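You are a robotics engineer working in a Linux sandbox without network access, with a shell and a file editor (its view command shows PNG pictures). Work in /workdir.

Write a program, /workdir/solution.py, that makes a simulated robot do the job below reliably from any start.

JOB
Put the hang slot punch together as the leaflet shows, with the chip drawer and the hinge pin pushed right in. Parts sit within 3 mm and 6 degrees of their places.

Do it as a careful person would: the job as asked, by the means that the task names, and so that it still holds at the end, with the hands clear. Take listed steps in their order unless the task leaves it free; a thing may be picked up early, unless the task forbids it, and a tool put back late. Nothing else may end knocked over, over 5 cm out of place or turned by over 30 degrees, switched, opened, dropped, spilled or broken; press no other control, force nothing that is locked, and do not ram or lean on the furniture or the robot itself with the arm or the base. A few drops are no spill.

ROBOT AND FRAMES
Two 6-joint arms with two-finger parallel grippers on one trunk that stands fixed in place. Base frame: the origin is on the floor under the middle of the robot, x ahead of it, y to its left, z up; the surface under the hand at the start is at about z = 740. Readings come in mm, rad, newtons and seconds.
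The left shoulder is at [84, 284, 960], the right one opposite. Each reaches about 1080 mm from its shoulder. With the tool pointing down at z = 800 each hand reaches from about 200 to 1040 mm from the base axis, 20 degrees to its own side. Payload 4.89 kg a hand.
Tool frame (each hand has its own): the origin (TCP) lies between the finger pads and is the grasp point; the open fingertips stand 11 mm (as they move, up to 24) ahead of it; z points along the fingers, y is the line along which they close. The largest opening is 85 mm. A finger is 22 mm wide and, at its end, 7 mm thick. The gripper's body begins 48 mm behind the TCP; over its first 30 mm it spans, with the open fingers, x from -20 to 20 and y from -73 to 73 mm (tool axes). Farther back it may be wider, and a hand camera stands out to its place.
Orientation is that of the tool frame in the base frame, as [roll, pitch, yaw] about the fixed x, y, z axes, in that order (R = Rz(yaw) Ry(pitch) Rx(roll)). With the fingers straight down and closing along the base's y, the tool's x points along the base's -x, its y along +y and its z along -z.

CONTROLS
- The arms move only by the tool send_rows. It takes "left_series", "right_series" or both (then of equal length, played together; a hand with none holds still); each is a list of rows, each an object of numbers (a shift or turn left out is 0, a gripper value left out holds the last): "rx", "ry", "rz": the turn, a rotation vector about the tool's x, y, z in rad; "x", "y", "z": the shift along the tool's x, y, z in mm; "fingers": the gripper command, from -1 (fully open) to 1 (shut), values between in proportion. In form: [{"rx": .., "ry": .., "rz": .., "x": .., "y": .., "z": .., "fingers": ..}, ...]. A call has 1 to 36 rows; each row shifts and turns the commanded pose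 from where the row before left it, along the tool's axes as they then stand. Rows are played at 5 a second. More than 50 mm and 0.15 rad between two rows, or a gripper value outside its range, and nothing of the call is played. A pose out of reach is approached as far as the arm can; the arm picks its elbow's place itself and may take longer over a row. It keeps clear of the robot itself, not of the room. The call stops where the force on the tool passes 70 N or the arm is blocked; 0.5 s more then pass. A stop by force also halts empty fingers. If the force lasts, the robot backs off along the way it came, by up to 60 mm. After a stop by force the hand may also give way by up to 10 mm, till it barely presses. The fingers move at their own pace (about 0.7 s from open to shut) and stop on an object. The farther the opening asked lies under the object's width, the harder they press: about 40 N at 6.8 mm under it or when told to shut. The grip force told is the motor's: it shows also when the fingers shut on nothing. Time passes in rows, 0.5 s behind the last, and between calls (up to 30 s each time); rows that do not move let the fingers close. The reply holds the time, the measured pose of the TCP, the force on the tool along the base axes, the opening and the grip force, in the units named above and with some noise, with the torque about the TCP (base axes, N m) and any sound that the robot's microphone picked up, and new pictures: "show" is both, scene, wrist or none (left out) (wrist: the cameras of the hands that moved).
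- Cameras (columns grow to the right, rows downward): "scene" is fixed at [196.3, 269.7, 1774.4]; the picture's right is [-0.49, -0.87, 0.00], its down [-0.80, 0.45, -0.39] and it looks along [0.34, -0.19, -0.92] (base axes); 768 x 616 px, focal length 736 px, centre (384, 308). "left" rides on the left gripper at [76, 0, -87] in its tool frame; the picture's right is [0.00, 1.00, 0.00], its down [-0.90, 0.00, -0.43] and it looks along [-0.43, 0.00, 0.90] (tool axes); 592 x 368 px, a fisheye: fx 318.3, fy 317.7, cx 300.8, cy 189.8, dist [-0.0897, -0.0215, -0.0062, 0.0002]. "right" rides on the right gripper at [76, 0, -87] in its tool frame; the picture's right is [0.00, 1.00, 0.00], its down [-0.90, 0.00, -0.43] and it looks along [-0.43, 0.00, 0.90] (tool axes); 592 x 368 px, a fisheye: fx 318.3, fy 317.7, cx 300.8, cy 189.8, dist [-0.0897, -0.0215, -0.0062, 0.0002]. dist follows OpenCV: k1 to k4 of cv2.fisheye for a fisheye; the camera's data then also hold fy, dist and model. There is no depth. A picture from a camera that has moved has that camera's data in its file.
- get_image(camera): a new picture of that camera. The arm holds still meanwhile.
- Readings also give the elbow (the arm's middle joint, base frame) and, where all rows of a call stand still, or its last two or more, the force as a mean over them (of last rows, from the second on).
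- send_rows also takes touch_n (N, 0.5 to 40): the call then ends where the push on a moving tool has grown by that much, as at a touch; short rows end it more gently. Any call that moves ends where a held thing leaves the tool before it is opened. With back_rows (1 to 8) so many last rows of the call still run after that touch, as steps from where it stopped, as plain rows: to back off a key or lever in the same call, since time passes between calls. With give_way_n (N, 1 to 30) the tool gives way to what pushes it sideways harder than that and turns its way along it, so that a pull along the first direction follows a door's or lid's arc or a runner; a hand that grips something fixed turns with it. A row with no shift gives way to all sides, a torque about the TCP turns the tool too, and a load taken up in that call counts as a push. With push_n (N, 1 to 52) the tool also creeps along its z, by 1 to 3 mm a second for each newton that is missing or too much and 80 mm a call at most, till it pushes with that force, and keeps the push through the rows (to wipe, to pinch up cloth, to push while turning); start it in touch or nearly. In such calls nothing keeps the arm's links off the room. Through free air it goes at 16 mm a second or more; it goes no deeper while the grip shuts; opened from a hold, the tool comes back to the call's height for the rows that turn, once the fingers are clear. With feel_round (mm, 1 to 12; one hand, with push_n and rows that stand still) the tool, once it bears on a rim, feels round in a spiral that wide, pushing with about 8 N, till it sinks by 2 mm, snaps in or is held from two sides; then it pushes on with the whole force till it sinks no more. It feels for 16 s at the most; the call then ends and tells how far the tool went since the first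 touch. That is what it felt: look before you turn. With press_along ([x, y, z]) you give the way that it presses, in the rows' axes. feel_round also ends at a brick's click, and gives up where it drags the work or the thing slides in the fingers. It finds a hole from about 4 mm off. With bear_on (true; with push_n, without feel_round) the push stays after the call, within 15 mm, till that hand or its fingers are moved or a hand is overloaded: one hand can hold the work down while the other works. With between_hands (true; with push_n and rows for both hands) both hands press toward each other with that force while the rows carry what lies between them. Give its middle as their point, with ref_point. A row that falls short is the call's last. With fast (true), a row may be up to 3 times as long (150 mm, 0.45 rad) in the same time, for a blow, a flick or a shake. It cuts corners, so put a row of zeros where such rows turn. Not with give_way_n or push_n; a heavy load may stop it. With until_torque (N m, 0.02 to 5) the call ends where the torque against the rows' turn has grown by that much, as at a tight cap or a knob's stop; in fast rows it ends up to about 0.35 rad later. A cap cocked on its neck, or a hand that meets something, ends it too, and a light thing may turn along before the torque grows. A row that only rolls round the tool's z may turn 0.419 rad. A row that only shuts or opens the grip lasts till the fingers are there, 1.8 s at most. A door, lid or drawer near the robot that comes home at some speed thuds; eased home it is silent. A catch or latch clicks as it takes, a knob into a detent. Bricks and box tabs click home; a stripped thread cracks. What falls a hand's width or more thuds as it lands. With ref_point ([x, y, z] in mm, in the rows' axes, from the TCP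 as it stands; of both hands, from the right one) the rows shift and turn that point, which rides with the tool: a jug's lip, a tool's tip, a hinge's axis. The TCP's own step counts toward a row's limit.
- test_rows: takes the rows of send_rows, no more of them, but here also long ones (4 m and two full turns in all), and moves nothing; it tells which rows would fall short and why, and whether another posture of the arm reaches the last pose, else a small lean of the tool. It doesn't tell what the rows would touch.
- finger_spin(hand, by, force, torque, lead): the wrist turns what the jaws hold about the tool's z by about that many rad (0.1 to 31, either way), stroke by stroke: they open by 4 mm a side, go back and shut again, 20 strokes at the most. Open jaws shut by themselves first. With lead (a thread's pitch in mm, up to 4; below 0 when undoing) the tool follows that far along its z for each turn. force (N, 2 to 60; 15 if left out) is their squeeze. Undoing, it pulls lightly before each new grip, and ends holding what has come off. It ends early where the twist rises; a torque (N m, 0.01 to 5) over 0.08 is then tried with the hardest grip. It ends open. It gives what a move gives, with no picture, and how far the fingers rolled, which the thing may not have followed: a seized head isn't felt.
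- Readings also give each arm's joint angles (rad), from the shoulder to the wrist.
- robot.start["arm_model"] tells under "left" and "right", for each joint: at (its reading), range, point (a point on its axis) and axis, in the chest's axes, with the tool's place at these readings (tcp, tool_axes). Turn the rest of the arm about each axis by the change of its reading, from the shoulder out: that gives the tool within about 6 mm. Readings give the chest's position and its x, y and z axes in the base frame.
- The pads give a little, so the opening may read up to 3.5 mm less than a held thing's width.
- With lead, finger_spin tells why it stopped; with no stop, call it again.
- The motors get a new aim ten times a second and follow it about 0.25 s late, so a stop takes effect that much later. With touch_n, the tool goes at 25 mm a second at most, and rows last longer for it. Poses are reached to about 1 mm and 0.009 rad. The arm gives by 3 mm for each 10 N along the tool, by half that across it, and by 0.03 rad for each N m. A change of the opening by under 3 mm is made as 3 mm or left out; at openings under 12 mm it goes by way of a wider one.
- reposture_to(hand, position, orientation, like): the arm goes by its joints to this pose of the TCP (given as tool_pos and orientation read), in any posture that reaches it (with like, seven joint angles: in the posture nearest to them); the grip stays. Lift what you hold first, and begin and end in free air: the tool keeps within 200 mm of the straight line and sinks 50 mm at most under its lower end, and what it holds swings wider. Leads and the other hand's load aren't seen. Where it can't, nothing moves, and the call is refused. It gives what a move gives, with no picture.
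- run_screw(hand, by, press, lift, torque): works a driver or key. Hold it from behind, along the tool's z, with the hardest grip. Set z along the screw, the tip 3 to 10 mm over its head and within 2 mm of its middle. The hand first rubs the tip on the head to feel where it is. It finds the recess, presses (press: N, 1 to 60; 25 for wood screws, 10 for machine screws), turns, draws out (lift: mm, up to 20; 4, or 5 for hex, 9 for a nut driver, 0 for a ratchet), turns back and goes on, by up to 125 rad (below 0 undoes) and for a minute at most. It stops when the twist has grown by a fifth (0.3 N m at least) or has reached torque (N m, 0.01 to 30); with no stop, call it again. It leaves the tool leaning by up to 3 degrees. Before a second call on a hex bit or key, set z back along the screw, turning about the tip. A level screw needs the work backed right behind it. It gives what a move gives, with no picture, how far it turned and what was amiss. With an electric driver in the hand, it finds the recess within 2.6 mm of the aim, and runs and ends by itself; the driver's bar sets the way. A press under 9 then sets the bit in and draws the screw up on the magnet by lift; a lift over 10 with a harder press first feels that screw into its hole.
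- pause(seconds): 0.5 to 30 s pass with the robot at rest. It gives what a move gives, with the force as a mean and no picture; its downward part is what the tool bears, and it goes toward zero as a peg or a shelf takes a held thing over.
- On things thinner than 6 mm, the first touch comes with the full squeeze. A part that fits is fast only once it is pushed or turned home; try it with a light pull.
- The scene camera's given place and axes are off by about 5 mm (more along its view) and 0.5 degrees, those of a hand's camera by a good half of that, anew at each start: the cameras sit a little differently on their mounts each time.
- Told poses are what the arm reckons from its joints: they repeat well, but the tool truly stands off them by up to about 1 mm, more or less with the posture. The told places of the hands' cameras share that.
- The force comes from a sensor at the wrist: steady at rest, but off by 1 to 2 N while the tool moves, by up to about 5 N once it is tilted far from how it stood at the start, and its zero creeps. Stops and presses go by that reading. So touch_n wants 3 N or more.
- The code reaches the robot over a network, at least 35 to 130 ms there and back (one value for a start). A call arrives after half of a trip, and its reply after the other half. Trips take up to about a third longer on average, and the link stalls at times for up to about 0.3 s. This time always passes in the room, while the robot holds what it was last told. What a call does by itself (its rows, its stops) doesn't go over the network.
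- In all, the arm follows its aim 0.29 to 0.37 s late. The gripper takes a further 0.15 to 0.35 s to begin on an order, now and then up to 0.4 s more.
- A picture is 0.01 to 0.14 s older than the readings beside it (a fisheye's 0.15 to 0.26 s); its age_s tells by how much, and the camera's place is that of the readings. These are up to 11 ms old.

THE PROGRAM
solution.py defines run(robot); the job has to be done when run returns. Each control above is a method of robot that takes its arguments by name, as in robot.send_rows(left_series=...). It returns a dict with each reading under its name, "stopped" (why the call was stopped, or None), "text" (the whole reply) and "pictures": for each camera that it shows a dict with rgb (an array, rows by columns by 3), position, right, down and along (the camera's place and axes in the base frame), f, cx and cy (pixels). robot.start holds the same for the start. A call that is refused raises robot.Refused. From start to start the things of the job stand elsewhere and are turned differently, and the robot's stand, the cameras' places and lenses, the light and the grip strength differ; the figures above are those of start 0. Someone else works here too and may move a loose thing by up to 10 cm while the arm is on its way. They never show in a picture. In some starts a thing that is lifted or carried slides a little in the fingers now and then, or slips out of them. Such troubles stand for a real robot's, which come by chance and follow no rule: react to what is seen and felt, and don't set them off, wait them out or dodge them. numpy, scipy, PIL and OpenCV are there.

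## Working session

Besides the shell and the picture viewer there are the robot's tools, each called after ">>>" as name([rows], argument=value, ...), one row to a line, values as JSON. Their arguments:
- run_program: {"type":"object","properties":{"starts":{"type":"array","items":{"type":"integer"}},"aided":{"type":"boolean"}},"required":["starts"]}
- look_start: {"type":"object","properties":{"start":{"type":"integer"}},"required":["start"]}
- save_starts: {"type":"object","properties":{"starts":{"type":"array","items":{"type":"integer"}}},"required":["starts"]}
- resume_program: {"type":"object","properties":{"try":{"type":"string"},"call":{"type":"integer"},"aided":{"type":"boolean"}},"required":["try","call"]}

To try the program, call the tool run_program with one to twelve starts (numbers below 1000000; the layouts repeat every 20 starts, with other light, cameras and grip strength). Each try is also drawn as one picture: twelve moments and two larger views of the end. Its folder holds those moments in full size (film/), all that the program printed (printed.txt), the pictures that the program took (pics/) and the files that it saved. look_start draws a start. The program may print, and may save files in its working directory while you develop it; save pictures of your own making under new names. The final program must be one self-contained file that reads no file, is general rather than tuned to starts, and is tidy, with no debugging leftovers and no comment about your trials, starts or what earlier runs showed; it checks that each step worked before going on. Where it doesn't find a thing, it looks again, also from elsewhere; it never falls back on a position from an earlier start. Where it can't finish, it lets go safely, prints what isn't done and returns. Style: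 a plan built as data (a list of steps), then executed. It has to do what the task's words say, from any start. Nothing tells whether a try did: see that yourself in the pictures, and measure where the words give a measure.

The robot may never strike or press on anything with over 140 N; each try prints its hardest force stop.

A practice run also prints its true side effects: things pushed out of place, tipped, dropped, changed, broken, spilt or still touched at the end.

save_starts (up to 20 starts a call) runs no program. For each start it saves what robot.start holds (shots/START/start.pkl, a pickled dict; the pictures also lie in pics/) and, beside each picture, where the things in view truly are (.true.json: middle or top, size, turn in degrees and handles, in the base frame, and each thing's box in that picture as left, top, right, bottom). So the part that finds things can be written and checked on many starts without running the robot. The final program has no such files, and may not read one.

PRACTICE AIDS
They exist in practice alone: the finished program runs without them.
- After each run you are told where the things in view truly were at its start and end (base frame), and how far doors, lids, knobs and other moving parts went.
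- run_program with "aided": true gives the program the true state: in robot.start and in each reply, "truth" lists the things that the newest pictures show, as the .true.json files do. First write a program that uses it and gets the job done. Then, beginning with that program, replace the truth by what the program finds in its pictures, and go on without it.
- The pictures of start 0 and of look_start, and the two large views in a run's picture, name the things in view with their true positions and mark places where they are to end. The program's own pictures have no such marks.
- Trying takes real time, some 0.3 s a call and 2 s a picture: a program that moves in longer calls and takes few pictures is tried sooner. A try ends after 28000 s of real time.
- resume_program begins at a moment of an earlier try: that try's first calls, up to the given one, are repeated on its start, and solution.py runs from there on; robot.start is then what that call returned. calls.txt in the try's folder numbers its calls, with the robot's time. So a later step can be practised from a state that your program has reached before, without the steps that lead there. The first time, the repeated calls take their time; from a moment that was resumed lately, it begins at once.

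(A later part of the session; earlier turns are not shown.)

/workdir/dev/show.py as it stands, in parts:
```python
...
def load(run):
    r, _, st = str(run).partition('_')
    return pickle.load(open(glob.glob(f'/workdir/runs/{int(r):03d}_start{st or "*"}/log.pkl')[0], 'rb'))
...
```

```bash
cd /workdir && cat dev/hook.py dev/build.py dev/show.py dev/bench.py dev/calls.py dev/collect.py; cat tmp/t8.py tmp/t10.py tmp/t11.py; ls runs runs/*
```

```text
# ---- development logging (left out of the final build)
import pickle as _pickle, traceback as _traceback, time as _time
np.set_printoptions(suppress=True, linewidth=200)
_LOG = dict(views=[], fits=[], calls=[])
_fit, _run, _view_init = fit, run, View.__init__
_NCALL = [0]

def _init(self, picture, mount, grippers=()):
    _view_init(self, picture, mount, grippers)
    self.index = len(_LOG['views'])
    _LOG['views'].append(dict(picture={k: (v if k != 'rgb' else cv2.imencode('.png', v)[1]) for k, v in picture.items()},
                              mount=mount.T, grippers=[(g.T, g.opening) for g in grippers], truth=_LOG.get('truth'), call=_NCALL[0]))
View.__init__ = _init
_gr = Arm.gripper.fget
def _gripper(self):
    g = _gr(self); g.opening = round(self.opening); return g
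Arm.gripper = property(_gripper)

_best_fit = best_fit
_DEPTH = [0]
def best_fit(thing, frame, starts, views, reaches, blockers=()):
    before = [thing.world]
    _DEPTH[0] += 1
    out = _best_fit(thing, frame, starts, views, reaches, blockers)
    _DEPTH[0] -= 1
    _note([thing], before, views, blockers)
    return out

def fit(things, views, reaches=ROUGH, blockers=()):
    before = [t.world for t in things]
    out = _fit(things, views, reaches, blockers)
    if not _DEPTH[0]:
        _note(things, before, views, blockers)
    return out

def _note(things, before, views, blockers):
    _LOG['fits'].append(dict(things=[(getattr(t, 'name', 'mat'), t.world, b, t.score) for t, b in zip(things, before)],
                             views=[(v.index, v.world) for v in views],
                             blockers=[(getattr(t, 'name', 'mat'), t.world) for t in blockers if t not in things]))

class _Proxy:
    def __init__(self, robot):
        self._r = robot; self.start = robot.start; self.Refused = robot.Refused
    def __getattr__(self, name):
        f = getattr(self._r, name)
        def call(**kw):
            _NCALL[0] += 1
            r = f(**kw)
            if r.get('truth'): _LOG['truth'] = r['truth']
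            _LOG['calls'].append((name, {k: v for k, v in kw.items()}, {k: v for k, v in r.items() if k != 'pictures'}))
            for line in r['text'].split('\n'):
                if any(w in line for w in ('sound', 'heard', 'click', 'thud', 'left the')):
                    print('   !!', _NCALL[0], line[:200])
            return r
        return call

def run(robot):
    t0 = _time.process_time()
    try:
        _run(_Proxy(robot))
    except Exception:
        print(_traceback.format_exc()[-1500:])
    finally:
        print('cpu', round(_time.process_time() - t0), 'pictures', len(_LOG['views']))
        _pickle.dump(_LOG, open('log.pkl', 'wb'))
import sys, glob
src = ''.join(open(f).read() for f in sorted(glob.glob('/workdir/src/p*.py')))
open('/workdir/dev/sol.py', 'w').write(src)
extra = ''.join(open(a).read() for a in sys.argv[1:] if a.endswith('.py'))
open('/workdir/solution.py', 'w').write(src if '--final' in sys.argv else src + '\n\n' + extra + open('/workdir/dev/hook.py').read())
compile(open('/workdir/solution.py').read(), 'solution.py', 'exec')
"""show.py RUN 'fit indices or name' [cols] : overlays of logged fits"""
import sys, pickle, glob; sys.path.insert(0, '/workdir/dev')
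from sol import *
from mont import mont, lab
np.set_printoptions(suppress=True, linewidth=200)
KINDS = {k.name: k for k in (BODY, DRAWER, DIE, GUIDE, SPRING, HEAD, LEVER, PIN)}
SH = {n: k.shape for n, k in KINDS.items()}; SH['mat'] = mat_shape()
def load(run):
    r, _, st = str(run).partition('_')
    return pickle.load(open(glob.glob(f'/workdir/runs/{int(r):03d}_start{st or "*"}/log.pkl')[0], 'rb'))
def getview(L, i, world=None):
    d = L['views'][i]; p = dict(d['picture']); p['rgb'] = cv2.imdecode(p['rgb'], 1)
    v = View(p, Frame(d['mount']), [Frame(T, shape=gripper_shape(o)) for T, o in d['grippers']])
    if world is not None: v.mount.T = inv(v.told) @ world
    return v
def overlay(v, things, blockers=(), size=(560, 420), whole=False, label='', first_only=False, gam=0.65):
    P = []
    for t in things:
        pts, tan = v.visible(t.shape, t.world, [o for o in (*things, *blockers, *v.grippers) if o is not t])
        if len(pts):
            n, off, w = v.edges(pts, tan, 2); P.append(np.c_[v.project(pts), off, w])
    box = (P[0] if first_only else np.vstack(P))[:, :2] if P else None
    if whole or not P: lo, hi = np.zeros(2, int), v.size
    else: lo, hi = np.maximum(box.min(0) - 20, 0).astype(int), np.minimum(box.max(0) + 20, v.size).astype(int)
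    im = v.rgb[lo[1]:hi[1], lo[0]:hi[0]]; sc = min(size[0] / im.shape[1], size[1] / im.shape[0])
    im = (255 * (cv2.resize(im, None, fx=sc, fy=sc, interpolation=cv2.INTER_CUBIC) / 255.) ** gam).astype(np.uint8)
    for x, y, off, w in (np.vstack(P) if P else []):
        c = (0, 0, 255) if w == 0 else ((0, 255, 0) if abs(off) < 0.7 else (255, 0, 0))
        cv2.circle(im, tuple(int(round(a * 8)) for a in (np.array([x, y]) - lo + 0.5) * sc - 0.5), 6, c, -1, cv2.LINE_AA, 3)
    return lab(im, label)
def fit_images(L, k, **kw):
    f = L['fits'][k]
    things = [Frame(T, shape=SH[n]) for n, T, _, _ in f['things']]; bl = [Frame(T, shape=SH[n]) for n, T in f['blockers']]
    return [overlay(getview(L, i, W), things, bl, label=f"f{k} v{i} " + ' '.join(f"{t[0].split()[-1]} {t[3]:.2f}" for t in f['things']), **kw) for i, W in f['views']]
if __name__ == '__main__':
    L = load(sys.argv[1])
    if len(sys.argv) == 2:
        last = None
        for k, f in enumerate(L['fits']):
            key = ([i for i, _ in f['views']], [t[0].split()[-1] for t in f['things']])
            if key != last: print(f"\nf{k}", *key, 'call', L['views'][key[0][0]]['call'], end=' ')
            print('/'.join(f'{t[3]:.2f}' for t in f['things']), end=' '); last = key
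        print()
    else:
        ims = []
        for a in sys.argv[2].split(','):
            ims += [overlay(getview(L, int(a[1:])), [], label=a, size=(592, 420))] if a[0] == 'v' else fit_images(L, int(a), whole='w' in sys.argv[4:], first_only='f' in sys.argv[4:])
        mont(ims, int(sys.argv[3]) if len(sys.argv) > 3 else 3, '/workdir/tmp/m.png')
import sys, time; sys.path.insert(0,'/workdir/dev')
from show import *
import sol
def calib(L, idx, T0):
    views=[getview(L,i) for i in idx]; m=Frame(np.eye(4))
    for v in views: v.mount=m
    b=Part(BODY); T0=placed(turn(Z,heading(T0)),(0,0,0),(*T0[:2,3],746))
    for v in views:
        b.put(T0,(10,10,10,.05,.05,.2)); v.shake.slack=None
        refit(b,b,(12,12,6,0,0,.05),[v])
        v.shake.T=inv(v.world)@T0@inv(b.T)@v.world; v.shake.slack=ARM_SLACK
    m.slack=(2.5,2.5,3.5,.005,.005,.005); b.put(T0,(10,10,.7,.003,.003,.2))
    fit([b],views,(3,)+FINE); m.slack=None
    return m,b
def cases():
    out=[]
    for st in (0,11,10,6):
        L=load(f'8_{st}'); lines=open(f'/workdir/runs/008_start{st}/printed.txt').read().split('\n')
        ms={}
        for k,name in ((1,'l'),(3,'r')):
            f=L['fits'][k]; m,b=calib(L,[i for i,_ in f['views']],f['things'][0][2]); ms[name]=m
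            print(st,name,to_twist(m.T).round(4),to_twist(b.T).round(3),round(b.score,2))
        for line in lines:
            if '[' in line and not line.startswith('mount'):
                name=line[:line.index('[')].strip(); c=np.array(eval(line[line.index('['):line.index(']')+1])); i=int(line.split()[-1])
                tr=[t for t in L['views'][i]['truth'] if t['name']==name]; t=min(tr,key=lambda t:norm(t['centre']-c))
                out.append((f'8_{st}',(i,i+1),name,t,ms['l' if i<14 else 'r'].T))
    L=load(7)
    m,_=calib(L,[0,1,2,3],L['fits'][1]['things'][0][2])
    for idx,name,c in (((16,17),'die plate',(444,154,756)),((22,23),'guide block',(558,154,757)),((28,29),'return spring',(650,261,754)),((49,50),'return spring',(447,213,754))):
        out.append(('7',idx,name,dict(centre=c,yaw=0,tilt=0),m.T))
    return out
if __name__=='__main__':
    pickle.dump(cases(),open('/workdir/tmp/cases.pkl','wb'))
import sys, pickle, glob, numpy as np
np.set_printoptions(suppress=True, linewidth=200)
r, _, st = sys.argv[1].partition('_')
L=pickle.load(open(glob.glob(f'/workdir/runs/{int(r):03d}_start{st or "*"}/log.pkl')[0],'rb'))
a,b=int(sys.argv[2]),int(sys.argv[3])
for i,(n,kw,r) in enumerate(L['calls'],1):
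    if a<=i<=b:
        if n=='get_image': print(i,'img',kw.get('camera')); continue
        arms=[k[:-7] for k in kw if k.endswith('_series')] or [kw.get('hand','left')]
        for arm in arms:
            rows=kw.get(arm+'_series',[])
            print(i,arm[0],len(rows),{k:v for k,v in kw.items() if not k.endswith('_series')},'t',r['t'],r[arm+'_tool_pos'],r[arm+'_orientation'],'F',r[arm+'_wrist_force'],'w',r[arm+'_grip_width'],r[arm+'_grip_force'],'| oF',r[('left' if arm=='right' else 'right')+'_wrist_force'],(r['stopped'] or '')[:110])
def run(robot):
    b = Bench(robot)
    truth = robot.start['truth']
    where = {t['name']: np.array(t['centre']) for t in truth}
    b.mat.T = shift((480, 0, b.floor))
    for arm in b.arms:
        b.park(arm)
    r = robot.get_image(camera='scene')
    View(r['pictures']['scene'], Frame(np.eye(4)))
    truth = {(t['name'], tuple(t['centre'])): t for t in truth + r['truth']}.values()
    where = {t['name']: np.array(t['centre']) for t in truth}
    b.mat.T = shift((*where['grey work mat'][:2], b.floor))
    b.level_body(shift(where[BODY.name]))
    for arm in b.arms:
        b.calibrate(arm)
        for y in (60, 230, 400):
            b.look(arm, apply(b.mat.T, (0, arm.side * y, 0)), -90 * arm.side, 15, 310)
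        for t in truth:
            if t['name'].split()[-1] in (('spring', 'head') if arm is b.left else ('drawer', 'lever', 'pin')):
                print(t['name'], t['centre'], len(_LOG['views']))
                for yaw in (-50, 50):
                    b.look(arm, np.array(t['centre']), yaw, -5, 180)
        b.park(arm)
import sys, time; sys.path.insert(0,'/workdir/dev')
from show import *
C=pickle.load(open('tmp/cases.pkl','rb')); LL={}; ims=[]
for run,idx,name,t,m in C:
    L=LL.setdefault(run,None) or load(run); LL[run]=L
    views=[getview(L,i) for i in idx]
    for v in views: v.mount.T=m
    kind=KINDS[name]; p=Part(kind); c=np.array(t['centre'],float); t0=time.time()
    if kind is SPRING: continue
    starts=propose(p.shape,kind.stances,views,c+(5,-5,0),746,25,range(0,360,10),5)
    p.put(LEVEL); best_fit(p,p,starts,views,ROUGH); s1=p.score; e1=p.centre-c; t1=time.time()
    mid=Frame(shift(p.centre),LYING_SLACK); p.put(inv(mid.T)@p.T,None,mid)
    refit(p,mid,(5,5,9,.15,.15,.1),views)
    print(run,name[-6:],round(s1,2),e1.round(1),'->',round(p.score,2),(p.centre-c).round(1),'tilt',round(angle(p.world[:3,2],Z)),t['tilt'],round(t1-t0,1),round(time.time()-t1,1))
    ims.append(overlay(views[0],[p],size=(330,260),label=f'{run} {p.score:.2f}'))
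mont(ims,6,'tmp/m.png')
import sys, time; sys.path.insert(0,'/workdir/dev')
from show import *
C=[c for c in pickle.load(open('tmp/cases.pkl','rb')) if c[2]=='return spring']; LL={}; V=[]
for run,idx,name,t,m in C:
    L=LL.setdefault(run,None) or load(run); LL[run]=L
    views=[getview(L,i) for i in idx]
    for v in views: v.mount.T=m
    V.append((run,views,np.array(t['centre'],float)))
def spring(top,ro,ri,coils,side=5.8,gap=1.0):
    s = Shape(gap=gap)
    s.line((0, 0, 0.8), (0, 0, top), side)
    for z in (15.6-top, top):
        s.arc((0, 0, z), X, Y, ro, n=28)
        s.arc((0, 0, z), X, Y, ri, n=20)
    for z in np.linspace(15.6-top,top,coils+2)[1:-1]: s.arc((0,0,z),X,Y,ro,n=12)
    s.drum((15.5-top) * Z, (top+.1) * Z, X, Y, min(ro,side))
    return s.done()
def trial(sh,show=False):
    out=[];ims=[]
    for run,views,c in V:
        p=Frame(LEVEL,shape=sh); res=[]
        for stance,yaws,slack in ((LEVEL,[0],(20,20,1,.01,.01,.01)),(turn(Y,90),range(0,180,15),(1,20,20,.3,.01,.01))):
            for floor in (746,740):
                st=propose(sh,[stance],views,c+(5,-5,0),floor,25,yaws,2)
                p.slack=slack
                for v in views: v.shake.T=np.eye(4)
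                best_fit(p,p,st,views,(4,3,2,2,2)); res.append((p.score,p.T))
        s,T=max(res,key=lambda r:r[0]); p.T=T
        out.append((s,*(p.centre-c),angle(T[:3,2],Z)))
        if show:
            print(run,[round(r[0],2) for r in res],(p.centre-c).round(1),T[:3,2].round(2)); ims+=[overlay(v,[p],size=(280,280)) for v in views]
    if show: mont(ims,7,'tmp/m.png')
    return np.array(out)
if __name__=='__main__':
  for args in ((14.8,5.8,4.3,0),(15.3,5.8,4.3,0),(15.3,5.8,3.9,0),(15.3,6.1,3.9,0),(15.3,5.6,3.9,0),(15.3,5.8,3.9,3),(15.3,5.8,3.9,6)):
    o=trial(spring(*args)); print(args,o[:,0].round(2),o[:,1:4].mean(0).round(2),o[:,1:4].std(0).round(2),o[:,4].round())
import sys, time, json; sys.path.insert(0,'/workdir/dev')
from show import *
C=pickle.load(open('tmp/cases.pkl','rb'))
for run in sys.argv[1:]:
    L=load(run); ms=[c[4] for c in C if c[0]==run]
    views=[getview(L,i) for i in (5,6,7,18,19,20)]
    for k,v in enumerate(views): v.mount.T=ms[0] if k<3 else ms[-1]
    truth={}
    for i in (5,6,7,18,19,20,0):
        for t in L['views'][i]['truth']: truth[t['name'],tuple(t['centre'])]=t
    m=[np.array(c) for n,c in truth if 'mat' in n][0]; m[2]=746
    mat=Frame(shift(m),shape=mat_shape()); body=Part(BODY); body.put(L['fits'][1]['things'][0][1]); known=[mat,body]
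    for kind in (LEVER,DRAWER,HEAD,DIE,GUIDE,PIN,SPRING,SPRING):
        t0=time.time(); G=[]
        for v,y in zip(views,(60,230,400,-60,-230,-400)):
            for dx,dy in itertools.product((-140,0,140),(-45,45)):
                G+=propose(kind.shape,kind.stances,[v],m+(dx,y+dy,0),70,known)
        t1=time.time(); out=[]
        for g in best_guesses(G,7):
            p=Part(kind); p.put(g.T,g.stance.slack)
            vs=[v for v in views if len(v.visible(p.shape,p.T,v.grippers)[0])>0.8*len(p.shape.outline(p.T,v.world[:3,3])[0])] or g.views
            for v in vs: v.shake.T=np.eye(4)
            fit([p],vs,(5,4,3,2,2),known)
            d=min(norm(p.centre[:2]-c[:2]) for n,c in truth if n==kind.name)
            out.append((p.score,g.score,d,p,len(vs)))
        best=max(out,key=lambda o:o[0]); known.append(best[3])
        print(run,kind.name[-6:],f'{t1-t0:.1f} {time.time()-t1:.1f}','OK ' if best[2]<6 else 'BAD',' '.join(f"{'*' if o[2]<6 else ''}{o[1]:.2f}>{o[0]:.2f}({o[4]})" for o in out),round(best[2],1))
runs:
002_start0
003_start13
004_start13
005_start13
006_start13
007_start13
008_start0
008_start10
008_start11
008_start6

runs/002_start0:
calls.txt
film
film.png
pics
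printed.txt
shots.pkl
solution.py

runs/003_start13:
calls.txt
film
film.png
pics
printed.txt
shots.pkl
solution.py

runs/004_start13:
calls.txt
film
film.png
log.pkl
pics
printed.txt
solution.py

runs/005_start13:
calls.txt
film
film.png
log.pkl
pics
printed.txt
solution.py

runs/006_start13:
calls.txt
film
film.png
log.pkl
pics
printed.txt
solution.py

runs/007_start13:
calls.txt
film
film.png
log.pkl
pics
printed.txt
solution.py

runs/008_start0:
calls.txt
film
film.png
log.pkl
pics
printed.txt
solution.py

runs/008_start10:
calls.txt
film
film.png
log.pkl
pics
printed.txt
solution.py

runs/008_start11:
calls.txt
film
film.png
log.pkl
pics
printed.txt
solution.py

runs/008_start6:
calls.txt
film
film.png
log.pkl
pics
printed.txt
solution.py
```

View /workdir/start0/pics/000_scene.png

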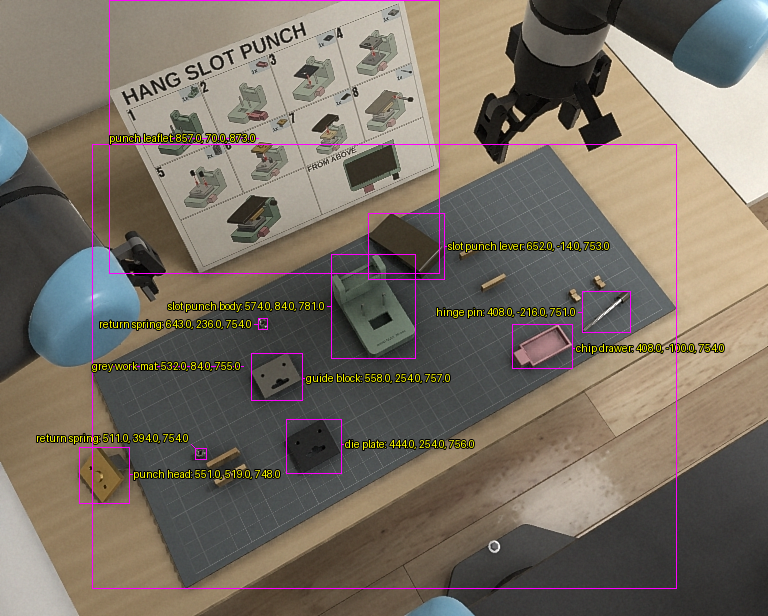

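View /workdir/tmp/leaf0.png

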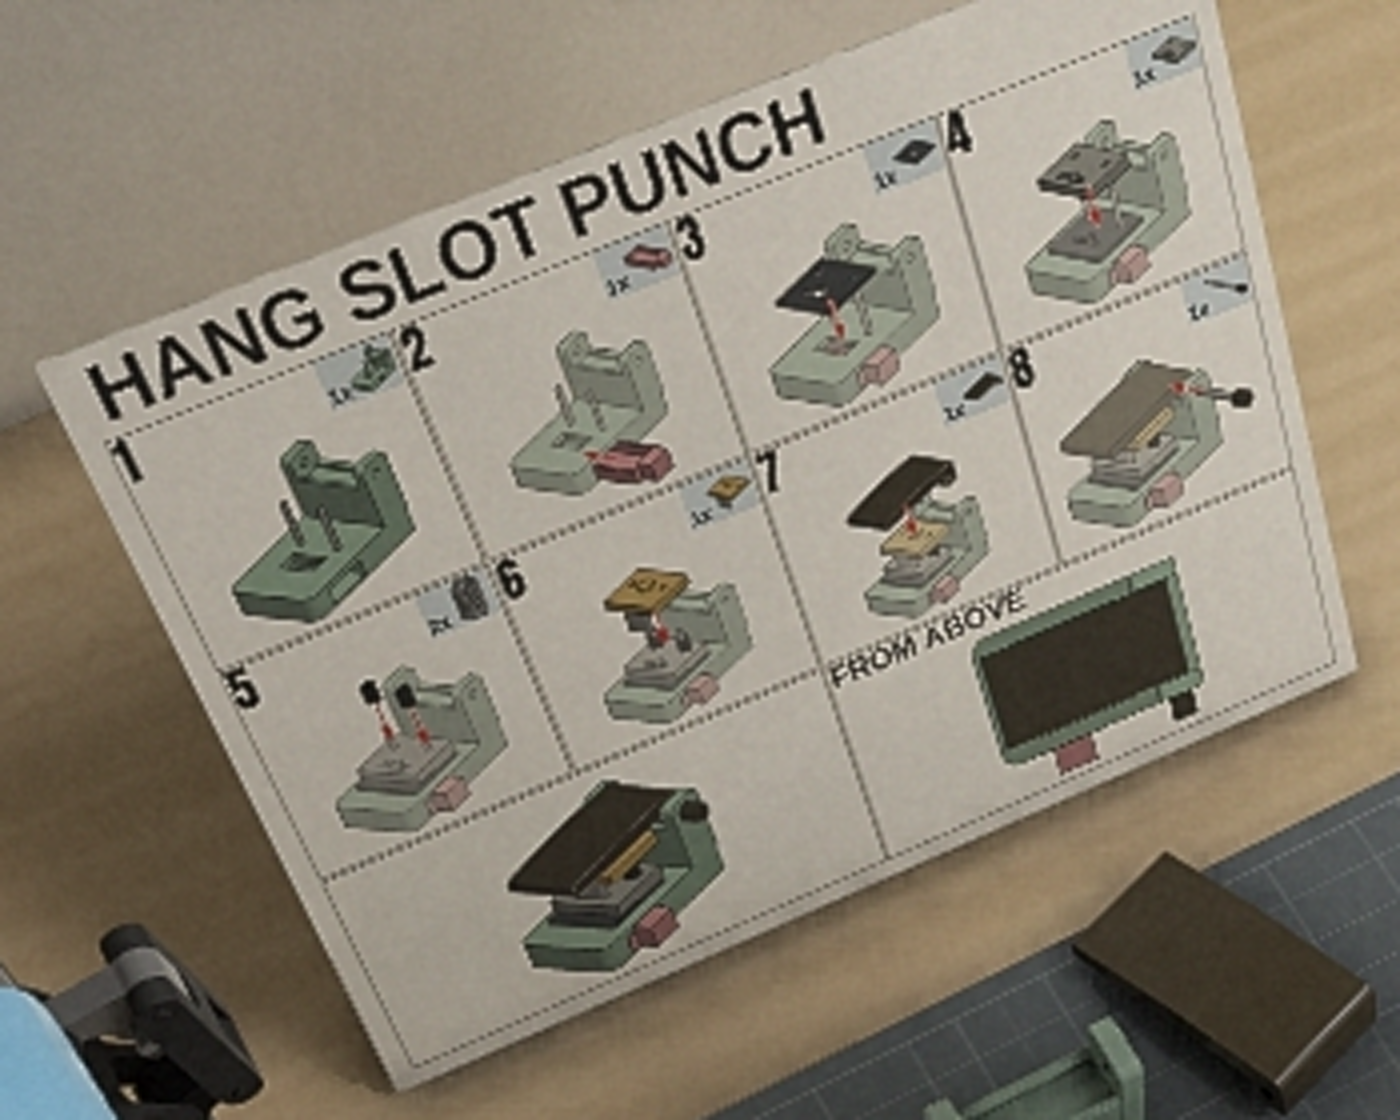

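```bash
cd /workdir && python3 - <<'E'
import json,glob,numpy as np
for s in range(20):
    T={}
    for f in sorted(glob.glob(f'shots/{s}/**/*.true.json',recursive=True)):
        d=json.load(open(f))
        d=d if isinstance(d,list) else d.get('things',d)
        for t in d: T[t['name'],tuple(t['centre'])]=t
    m=[np.array(c) for n,c in T if 'mat' in n][0]
    print(s,m[:2].astype(int),' '.join(f"{n.split()[-1]}({c[0]-m[0]:.0f},{c[1]-m[1]:.0f},{c[2]:.0f}|{t.get('yaw',0):.0f},{t.get('tilt',0):.0f})" for (n,c),t in sorted(T.items()) if n.split()[-1] not in('mat','leaflet','body','plate','block')))
print(t)
E
cat runs/007_start13/printed.txt | head -90; nproc; free -g
```

```text
0 [532  84] drawer(-124,-184,754|89,0) pin(-124,-300,751|-80,3) head(19,435,748|13,33) spring(-21,310,754|81,0) spring(111,152,754|-48,0) lever(120,-98,753|109,8)
1 [482 -16] drawer(-163,-243,754|151,0) pin(31,-321,751|-106,3) head(92,210,754|-175,33) spring(-134,352,754|14,0) spring(68,327,754|-172,0) lever(-108,20,753|118,8)
2 [432 -16] drawer(59,-115,754|-8,0) pin(-104,-119,751|-53,3) head(-39,368,754|-40,33) spring(-148,271,754|-158,0) spring(9,100,754|32,0) lever(-107,21,753|68,8)
3 [532 -16] drawer(-50,-194,754|-21,0) pin(17,-305,751|-9,3) head(87,95,754|-19,33) spring(-163,66,754|-98,0) spring(-50,385,754|-132,0) lever(118,-115,753|-39,8)
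4 [482 -16] drawer(-146,-262,754|-167,0) pin(71,-322,751|178,9) head(-107,296,754|124,33) spring(-117,101,754|9,0) spring(-48,4,754|-171,0) lever(-168,-152,753|6,8)
5 [582  84] drawer(-86,-198,754|-116,0) pin(3,-352,751|126,3) head(7,408,753|-66,37) spring(-164,23,754|-39,0) spring(101,298,754|-68,0) lever(52,-204,761|179,3)
6 [482  84] drawer(-60,-106,754|96,0) pin(-143,-195,749|176,15) head(-173,107,754|-179,34) spring(-17,172,754|8,0) spring(132,59,754|-45,0) lever(-98,-416,751|-76,11)
7 [532  34] drawer(0,-309,754|-60,0) pin(-59,-398,749|-89,3) head(-176,1,752|105,41) spring(1,289,754|-61,0) spring(139,84,754|32,0) lever(-88,-159,753|147,8)
8 [432 -16] drawer(-38,-121,754|-144,0) pin(-41,-268,751|137,3) head(149,99,754|-131,33) spring(-168,173,754|43,0) spring(-60,19,754|100,0) lever(131,-133,753|-171,8)
9 [432  34] drawer(-100,-120,754|69,0) pin(-143,-364,751|43,3) head(29,384,754|-92,33) spring(-128,258,754|-117,0) spring(-51,334,754|-164,0) lever(25,-284,753|-75,8)
10 [532  84] drawer(-127,-231,754|-140,0) pin(70,-284,751|-116,9) head(-82,303,765|-79,4) spring(9,344,754|107,0) spring(44,102,754|128,0) lever(-90,-421,750|1,12)
11 [532 -16] drawer(-121,-96,754|4,0) pin(-64,-160,751|30,3) head(72,296,754|-104,33) spring(-91,71,754|132,0) spring(0,413,745|0,90) lever(120,135,753|36,8)
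12 [482  84] drawer(-138,-266,754|-97,0) pin(18,-365,751|-179,3) head(63,327,754|-47,33) spring(-107,299,754|-71,0) spring(-63,78,754|27,0) lever(13,-268,753|75,8)
13 [532 -16] drawer(52,-288,754|-6,0) pin(-106,-405,749|169,134) head(12,358,754|-123,33) spring(-85,229,754|-101,0) spring(118,277,754|-63,0) lever(-120,-48,753|83,8)
14 [382 -16] drawer(-155,-124,754|142,0) pin(-6,-216,751|-16,3) head(98,293,754|-28,33) spring(3,92,754|53,0) spring(33,352,754|66,0) lever(124,-195,753|124,8)
15 [482  34] drawer(-173,-248,754|-119,11) pin(15,-292,751|168,3) head(-91,42,754|9,33) spring(-36,345,754|119,0) spring(10,294,754|47,0) lever(-95,-366,753|94,8)
16 [532 -16] drawer(-39,-216,754|-88,0) pin(-80,-376,751|-21,3) head(-32,417,751|-142,25) spring(-114,226,754|-1,0) spring(128,267,754|7,0) lever(-5,-112,753|-112,8)
17 [532 134] drawer(-149,-289,754|75,0) pin(-10,-328,751|-168,3) head(118,307,754|-65,33) spring(-148,162,754|180,0) spring(-68,59,754|-117,0) lever(-51,-407,752|85,12)
18 [532 -16] drawer(-136,-183,754|-17,0) pin(-44,-275,751|17,9) head(92,347,754|-31,33) spring(-33,141,754|115,0) spring(71,152,754|22,0) lever(-20,-385,753|63,8)
19 [432  84] drawer(94,-269,754|108,0) pin(-128,-393,751|3,3) head(-105,-22,754|-102,33) spring(78,307,754|132,0) spring(94,347,754|-136,0) lever(-112,-142,753|54,8)
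{'name': 'grey work mat', 'centre': [432.0, 84.0, 755.0], 'size': [800.0, 340.0, 31.0], 'yaw': -90.0, 'tilt': 0, 'foot_top_z': [740.0, 771.0], 'box': [167, 182, 610, 468]}
mount left [-1.4235 -2.1745 -0.2983  0.0008  0.0023 -0.0002] body [574.396 -16.023 746.624  -0.     -0.001   0.001] 0.7906922371004261
mount right [ 0.0006 -0.0479  0.2209  0.0001  0.0028  0.0001] body [574.098 -14.905 746.407   0.002  -0.001  -0.003] 0.73060702201086
== chip drawer 43.7
found chip drawer [ 584.2 -303.1  754.5] [ 0.    -0.007  1.465] 0.83
pick [ 625.  -307.3  773.2] [0.02 0.09 0.  ] -6 (0, -81, 9) moved [-0.1  0.3  0.6] 0.81
grip 22.1 24.6 [0.8 0.3 0.6] [-0.263  0.25  -1.042  0.004 -0.003  0.001]
  measure chip drawer 0.76 slip [ 1.447  0.425  1.296 -0.002  0.015 -0.011] body 0.72 [574.244 -15.308 746.686  -0.      0.001   0.002]
  off [ 0.422  1.801 -5.748 -0.017  0.003 -0.01 ] left [ 0.154 -0.354  0.187 -0.     0.004  0.002]
  measure chip drawer 0.77 slip [ 0.384  0.019 -0.061 -0.002 -0.004  0.001] body 0.71 [574.288 -15.096 746.437  -0.      0.      0.002]
  off [-0.247  0.222 -0.254  0.004 -0.002 -0.001] left [ 0.647 -0.422  0.354 -0.004  0.002  0.001]
  went 74.3 of 74 force [-3.1 -0.4  0.2] [-0.9  0.5  0.1] False
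  push 0.2 [-0.1 -0.3  0. ] [-0.2  1.8 -0.1] [554.   42.4 779.7]
  push 1.1 [ 0.  -1.2  0.1] [-0.6  2.3 -0.6] [554.1  43.6 779.8]
  push 1.9 [ 0.2 -0.4  0.7] [-0.6  2.4 -0.2] [553.9  44.1 779.8]
  push 2.6 [ 0.  -1.2 -0.1] [-0.3  2.2 -0.1] [554.2  45.  779.7]
  push 3.9 [ 0.5 -0.8 -0.1] [-0.4  2.2  0.1] [554.4  46.  779.7]
  inspect chip drawer 0.76 [ 0.906  0.436 -1.834  0.004  0.022  0.   ] 0.66 [574.624 -10.854 746.336   0.001  -0.     -0.008]
== die plate 136.9
found die plate [444.7 155.  756.1] [ 0.009 -0.008  0.004] 0.62
pick [444.8 154.1 772. ] [ 0. -0.  0.] 0 (-13, 0, 2) moved [ 0.1 -0.8 -0.1] 0.8
grip 56.8 24.5 [-0.3  0.4  1.3] [-0.25   0.34   0.154  0.005 -0.005  0.001]
  measure die plate 0.75 slip [ 0.498  0.18  -0.17  -0.006 -0.003  0.004] body 0.83 [575.2   -11.408 746.589   0.001  -0.001  -0.003]
  off [ 0.972 -0.42  -7.67  -0.004  0.004  0.008] left [ 0.261 -0.135 -0.059 -0.005 -0.002  0.003]
  measure die plate 0.67 slip [ 0.081  0.138 -0.039 -0.005  0.003 -0.002] body 0.77 [575.086 -11.513 746.594   0.001  -0.002  -0.004]
  off [-0.331 -0.128  0.063  0.    -0.002 -0.005] left [ 0.23   0.129 -0.163 -0.     0.002  0.005]
  went 39.3 of 43 force [-0.2  0.1  1.1] [0.  0.4 0.5] True
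  inspect die plate 0.8 [ 0.994 -0.141 -1.717  0.003  0.006  0.009] 0.81 [574.946 -11.326 746.413   0.     -0.002  -0.005]
== guide block 192.0
found guide block [560.4 153.3 752.8] [-0.06  -0.082 -0.015] 0.55
pick [560.1 154.8 770. ] [-0.06 -0.07  0.  ] -2 (-9, 0, 5) moved [1.1 0.4 0.2] 0.54
grip 57.1 24.7 [0.1 0.5 0.7] [ 0.092 -0.181 -0.45  -0.006 -0.001 -0.005]
  measure guide block 0.78 slip [ 2.773  0.117 -4.227 -0.016  0.061  0.01 ] body 0.86 [574.818 -11.482 746.658   0.001  -0.001  -0.003]
  off [  3.173   0.344 -10.527  -0.015  -0.057   0.001] left [ 0.244 -0.24  -0.954 -0.     0.001  0.006]
  measure guide block 0.82 slip [-0.104  0.217 -0.31  -0.007  0.003 -0.003] body 0.83 [574.916 -11.326 746.65    0.001  -0.002  -0.003]
  off [-0.296  0.126  0.663 -0.006 -0.005 -0.009] left [ 0.493  0.181 -0.666  0.006  0.005  0.009]
  went 36.1 of 39 force [-0.7  0.5  0.6] [-0.5 -0.1  0.3] True
  inspect guide block 0.78 [ 0.091 -0.163 -0.105 -0.     0.     0.016] 0.74 [575.43  -11.951 746.445   0.001  -0.001  -0.001]
== return spring 239.9
found return spring [651.1 261.3 754.7] [0.058 0.101 1.115] 0.51
pick [653.4 261.3 775.4] [-0.01  0.11  0.  ] 0 (0, 0, 9) moved [-0.1 -0.  -0.1] 0.52
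grip 11.2 25.1 [-0.9  0.   0.7] [-0.434  0.369  0.086 -0.004  0.004 -0.006]
  measure return spring 0.52 slip [-2.163 -0.491  3.298 -0.     0.038  0.   ] body 0.77 [575.247 -12.038 746.898   0.001  -0.001   0.001]
  off [-2.535  1.618 -3.636 -0.008 -0.047 -0.006] left [ 0.122 -0.289  0.087  0.006  0.009  0.007]
  measure return spring 0.52 slip [-0.958 -0.139  1.4    0.001 -0.024 -0.   ] body 0.76 [575.407 -11.963 746.523   0.001  -0.001   0.002]
  off [-1.049  0.507  0.958 -0.005  0.017 -0.007] left [-0.332 -0.1   -0.328  0.005  0.007  0.007]
  went 9.4 of 29 force [-0.3  0.   1.6] [ 0.4 -0.1  0.1] True
  measure return spring 0.63 slip [ 1.315  0.17  -4.995 -0.     0.03   0.   ] body 0.72 [575.439 -12.003 746.623   0.001  -0.001   0.001]
  off [ 1.472  0.082 -4.832 -0.005 -0.038 -0.007] left [-0.14  -0.315 -0.056  0.005  0.008  0.007]
  measure return spring 0.46 slip [-0.241  0.1    0.718 -0.001  0.013  0.   ] body 0.77 [575.322 -12.034 746.524   0.     -0.001   0.001]
  off [-0.119  0.209  0.679 -0.006 -0.021 -0.007] left [-0.387  0.111 -0.843  0.003  0.007  0.007]
  went 16.2 of 29 force [ 2.5 -0.9 -0.1] [ 0.2 -0.1  0.3] True
  measure return spring 0.5 slip [-2.281  0.007 -1.908 -0.     0.114  0.   ] body 0.78 [573.23  -11.686 746.652   0.     -0.001  -0.024]
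  off [ 1.476 -1.303 -1.392 -0.005 -0.126  0.   ] left [-0.757 -0.628 -0.257  0.008  0.009  0.   ]
  measure return spring 0.54 slip [ 1.059  0.169  5.098 -0.    -0.111 -0.   ] body 0.74 [572.952 -11.51  746.712  -0.001  -0.001  -0.024]
  off [ 1.121  0.729  5.291 -0.01   0.102 -0.   ] left [ 0.267  0.331  0.009  0.004  0.01  -0.001]
  measure return spring 0.65 slip [-0.502 -0.297  0.853  0.    -0.028 -0.   ] body 0.76 [573.085 -11.737 746.639   0.     -0.001  -0.025]
  off [-0.847 -0.337  0.77  -0.003  0.019  0.001] left [ 0.539  0.173 -0.063  0.004  0.009 -0.001]
  went 18.4 of 29 force [ 3.2 -0.1 -0.5] [ 0.3 -0.3  0. ] True
  measure return spring 0.58 slip [-0.452  0.002  0.746  0.     0.005  0.   ] body 0.77 [572.285 -11.718 746.385   0.     -0.     -0.031]
  off [-2.772 -0.156 -0.59  -0.003 -0.012 -0.001] left [-0.321  0.056  0.658  0.003  0.012  0.001]
  went 10.7 of 29 force [-0.5  0.5  2.1] [ 0.3 -0.3  0.3] True
  measure return spring 0.62 slip [-0.062 -0.185  0.074  0.    -0.005 -0.   ] body 0.79 [572.263 -11.863 746.571   0.     -0.001  -0.032]
  off [-1.42   1.133  0.47  -0.001  0.002 -0.001] left [ 0.121  0.568  0.032  0.001 -0.002  0.001]
  went 10.2 of 29 force [-0.3  0.3  1.6] [ 0.  -0.2  0.4] True
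  measure return spring 0.55 slip [-1.63   0.29   2.285 -0.     0.05   0.   ] body 0.72 [572.25  -11.634 746.652   0.     -0.001  -0.032]
  off [-1.031 -2.313  2.783 -0.001 -0.048 -0.001] left [ 0.266 -0.58   0.011  0.001 -0.004  0.001]
  measure return spring 0.54 slip [ 0.066  0.579 -0.274  0.    -0.015 -0.   ] body 0.72 [572.284 -11.326 746.415  -0.001  -0.     -0.031]
  off [-0.258  0.368 -0.506 -0.002  0.019 -0.001] left [ 0.144  0.168 -0.81   0.006 -0.002  0.   ]
  went 11.3 of 29 force [-0.1 -0.1  1.2] [ 0.1 -0.4  0. ] True
  measure return spring 0.67 slip [-2.193 -0.266  2.995 -0.     0.041 -0.   ] body 0.78 [572.399 -11.846 746.45    0.     -0.001  -0.033]
  off [-0.317  0.267  3.403 -0.005 -0.039 -0.001] left [ 0.235  0.173 -0.106  0.003 -0.004  0.   ]
  measure return spring 0.65 slip [ 0.129  0.285 -0.233  0.    -0.005  0.   ] body 0.77 [572.248 -11.609 746.743   0.     -0.001  -0.032]
  off [-0.289 -0.229  0.164 -0.003  0.009 -0.   ] left [-0.314  0.158 -0.14   0.006 -0.001  0.002]
  went 15.0 of 29 force [-0.4  0.   1.3] [ 0.1 -0.3  0.1] True
  measure return spring 0.62 slip [ 0.022  0.112 -0.039  0.    -0.002  0.   ] body 0.76 [572.374 -11.676 746.519  -0.     -0.     -0.032]
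  off [-3.13   0.029  0.499 -0.006  0.003 -0.002] left [ 0.432 -0.122 -0.388  0.006 -0.003  0.002]
  measure return spring 0.63 slip [-1.257 -0.536  0.316 -0.001 -0.129 -0.   ] body 0.71 [572.06  -11.672 746.324  -0.001  -0.     -0.032]
  off [-3.086  0.676  0.845 -0.007  0.132 -0.002] left [-0.045  0.145 -0.606  0.    -0.003  0.   ]
  measure return spring 0.57 slip [ 0.904  0.133 -1.703 -0.001 -0.048  0.   ] body 0.78 [572.431 -11.651 746.639   0.001  -0.     -0.031]
  off [ 0.875 -0.397 -0.872  0.001  0.051 -0.   ] left [-0.276 -0.114 -0.463  0.004 -0.002 -0.   ]
  measure return spring 0.67 slip [ 0.752 -0.057 -1.416 -0.001 -0.047  0.   ] body 0.8 [572.426 -11.572 746.642   0.     -0.     -0.031]
  off [ 0.553  0.314 -0.97  -0.006  0.049  0.   ] left [-0.5    0.253 -0.045  0.     0.    -0.001]
  went 28.9 of 29 force [-0.7 -0.1  0.7] [-0.3 -0.1  0.2] False
  inspect return spring 0.31 [-0.296  0.319 -0.43  -0.002 -0.011  0.001] 0.79 [572.141 -11.864 746.389  -0.     -0.001  -0.033]
== return spring 399.8
found return spring [448.3 213.4 753.7] [0.001 0.139 1.735] 0.52
Traceback (most recent call last):
  File "solution.py", line 1186, in run
    _run(_Proxy(robot))
    ~~~~^^^^^^^^^^^^^^^
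2
               total        used        free      shared  buff/cache   available
Mem:               3           0           3           0           0           3
Swap:              0           0           0
```

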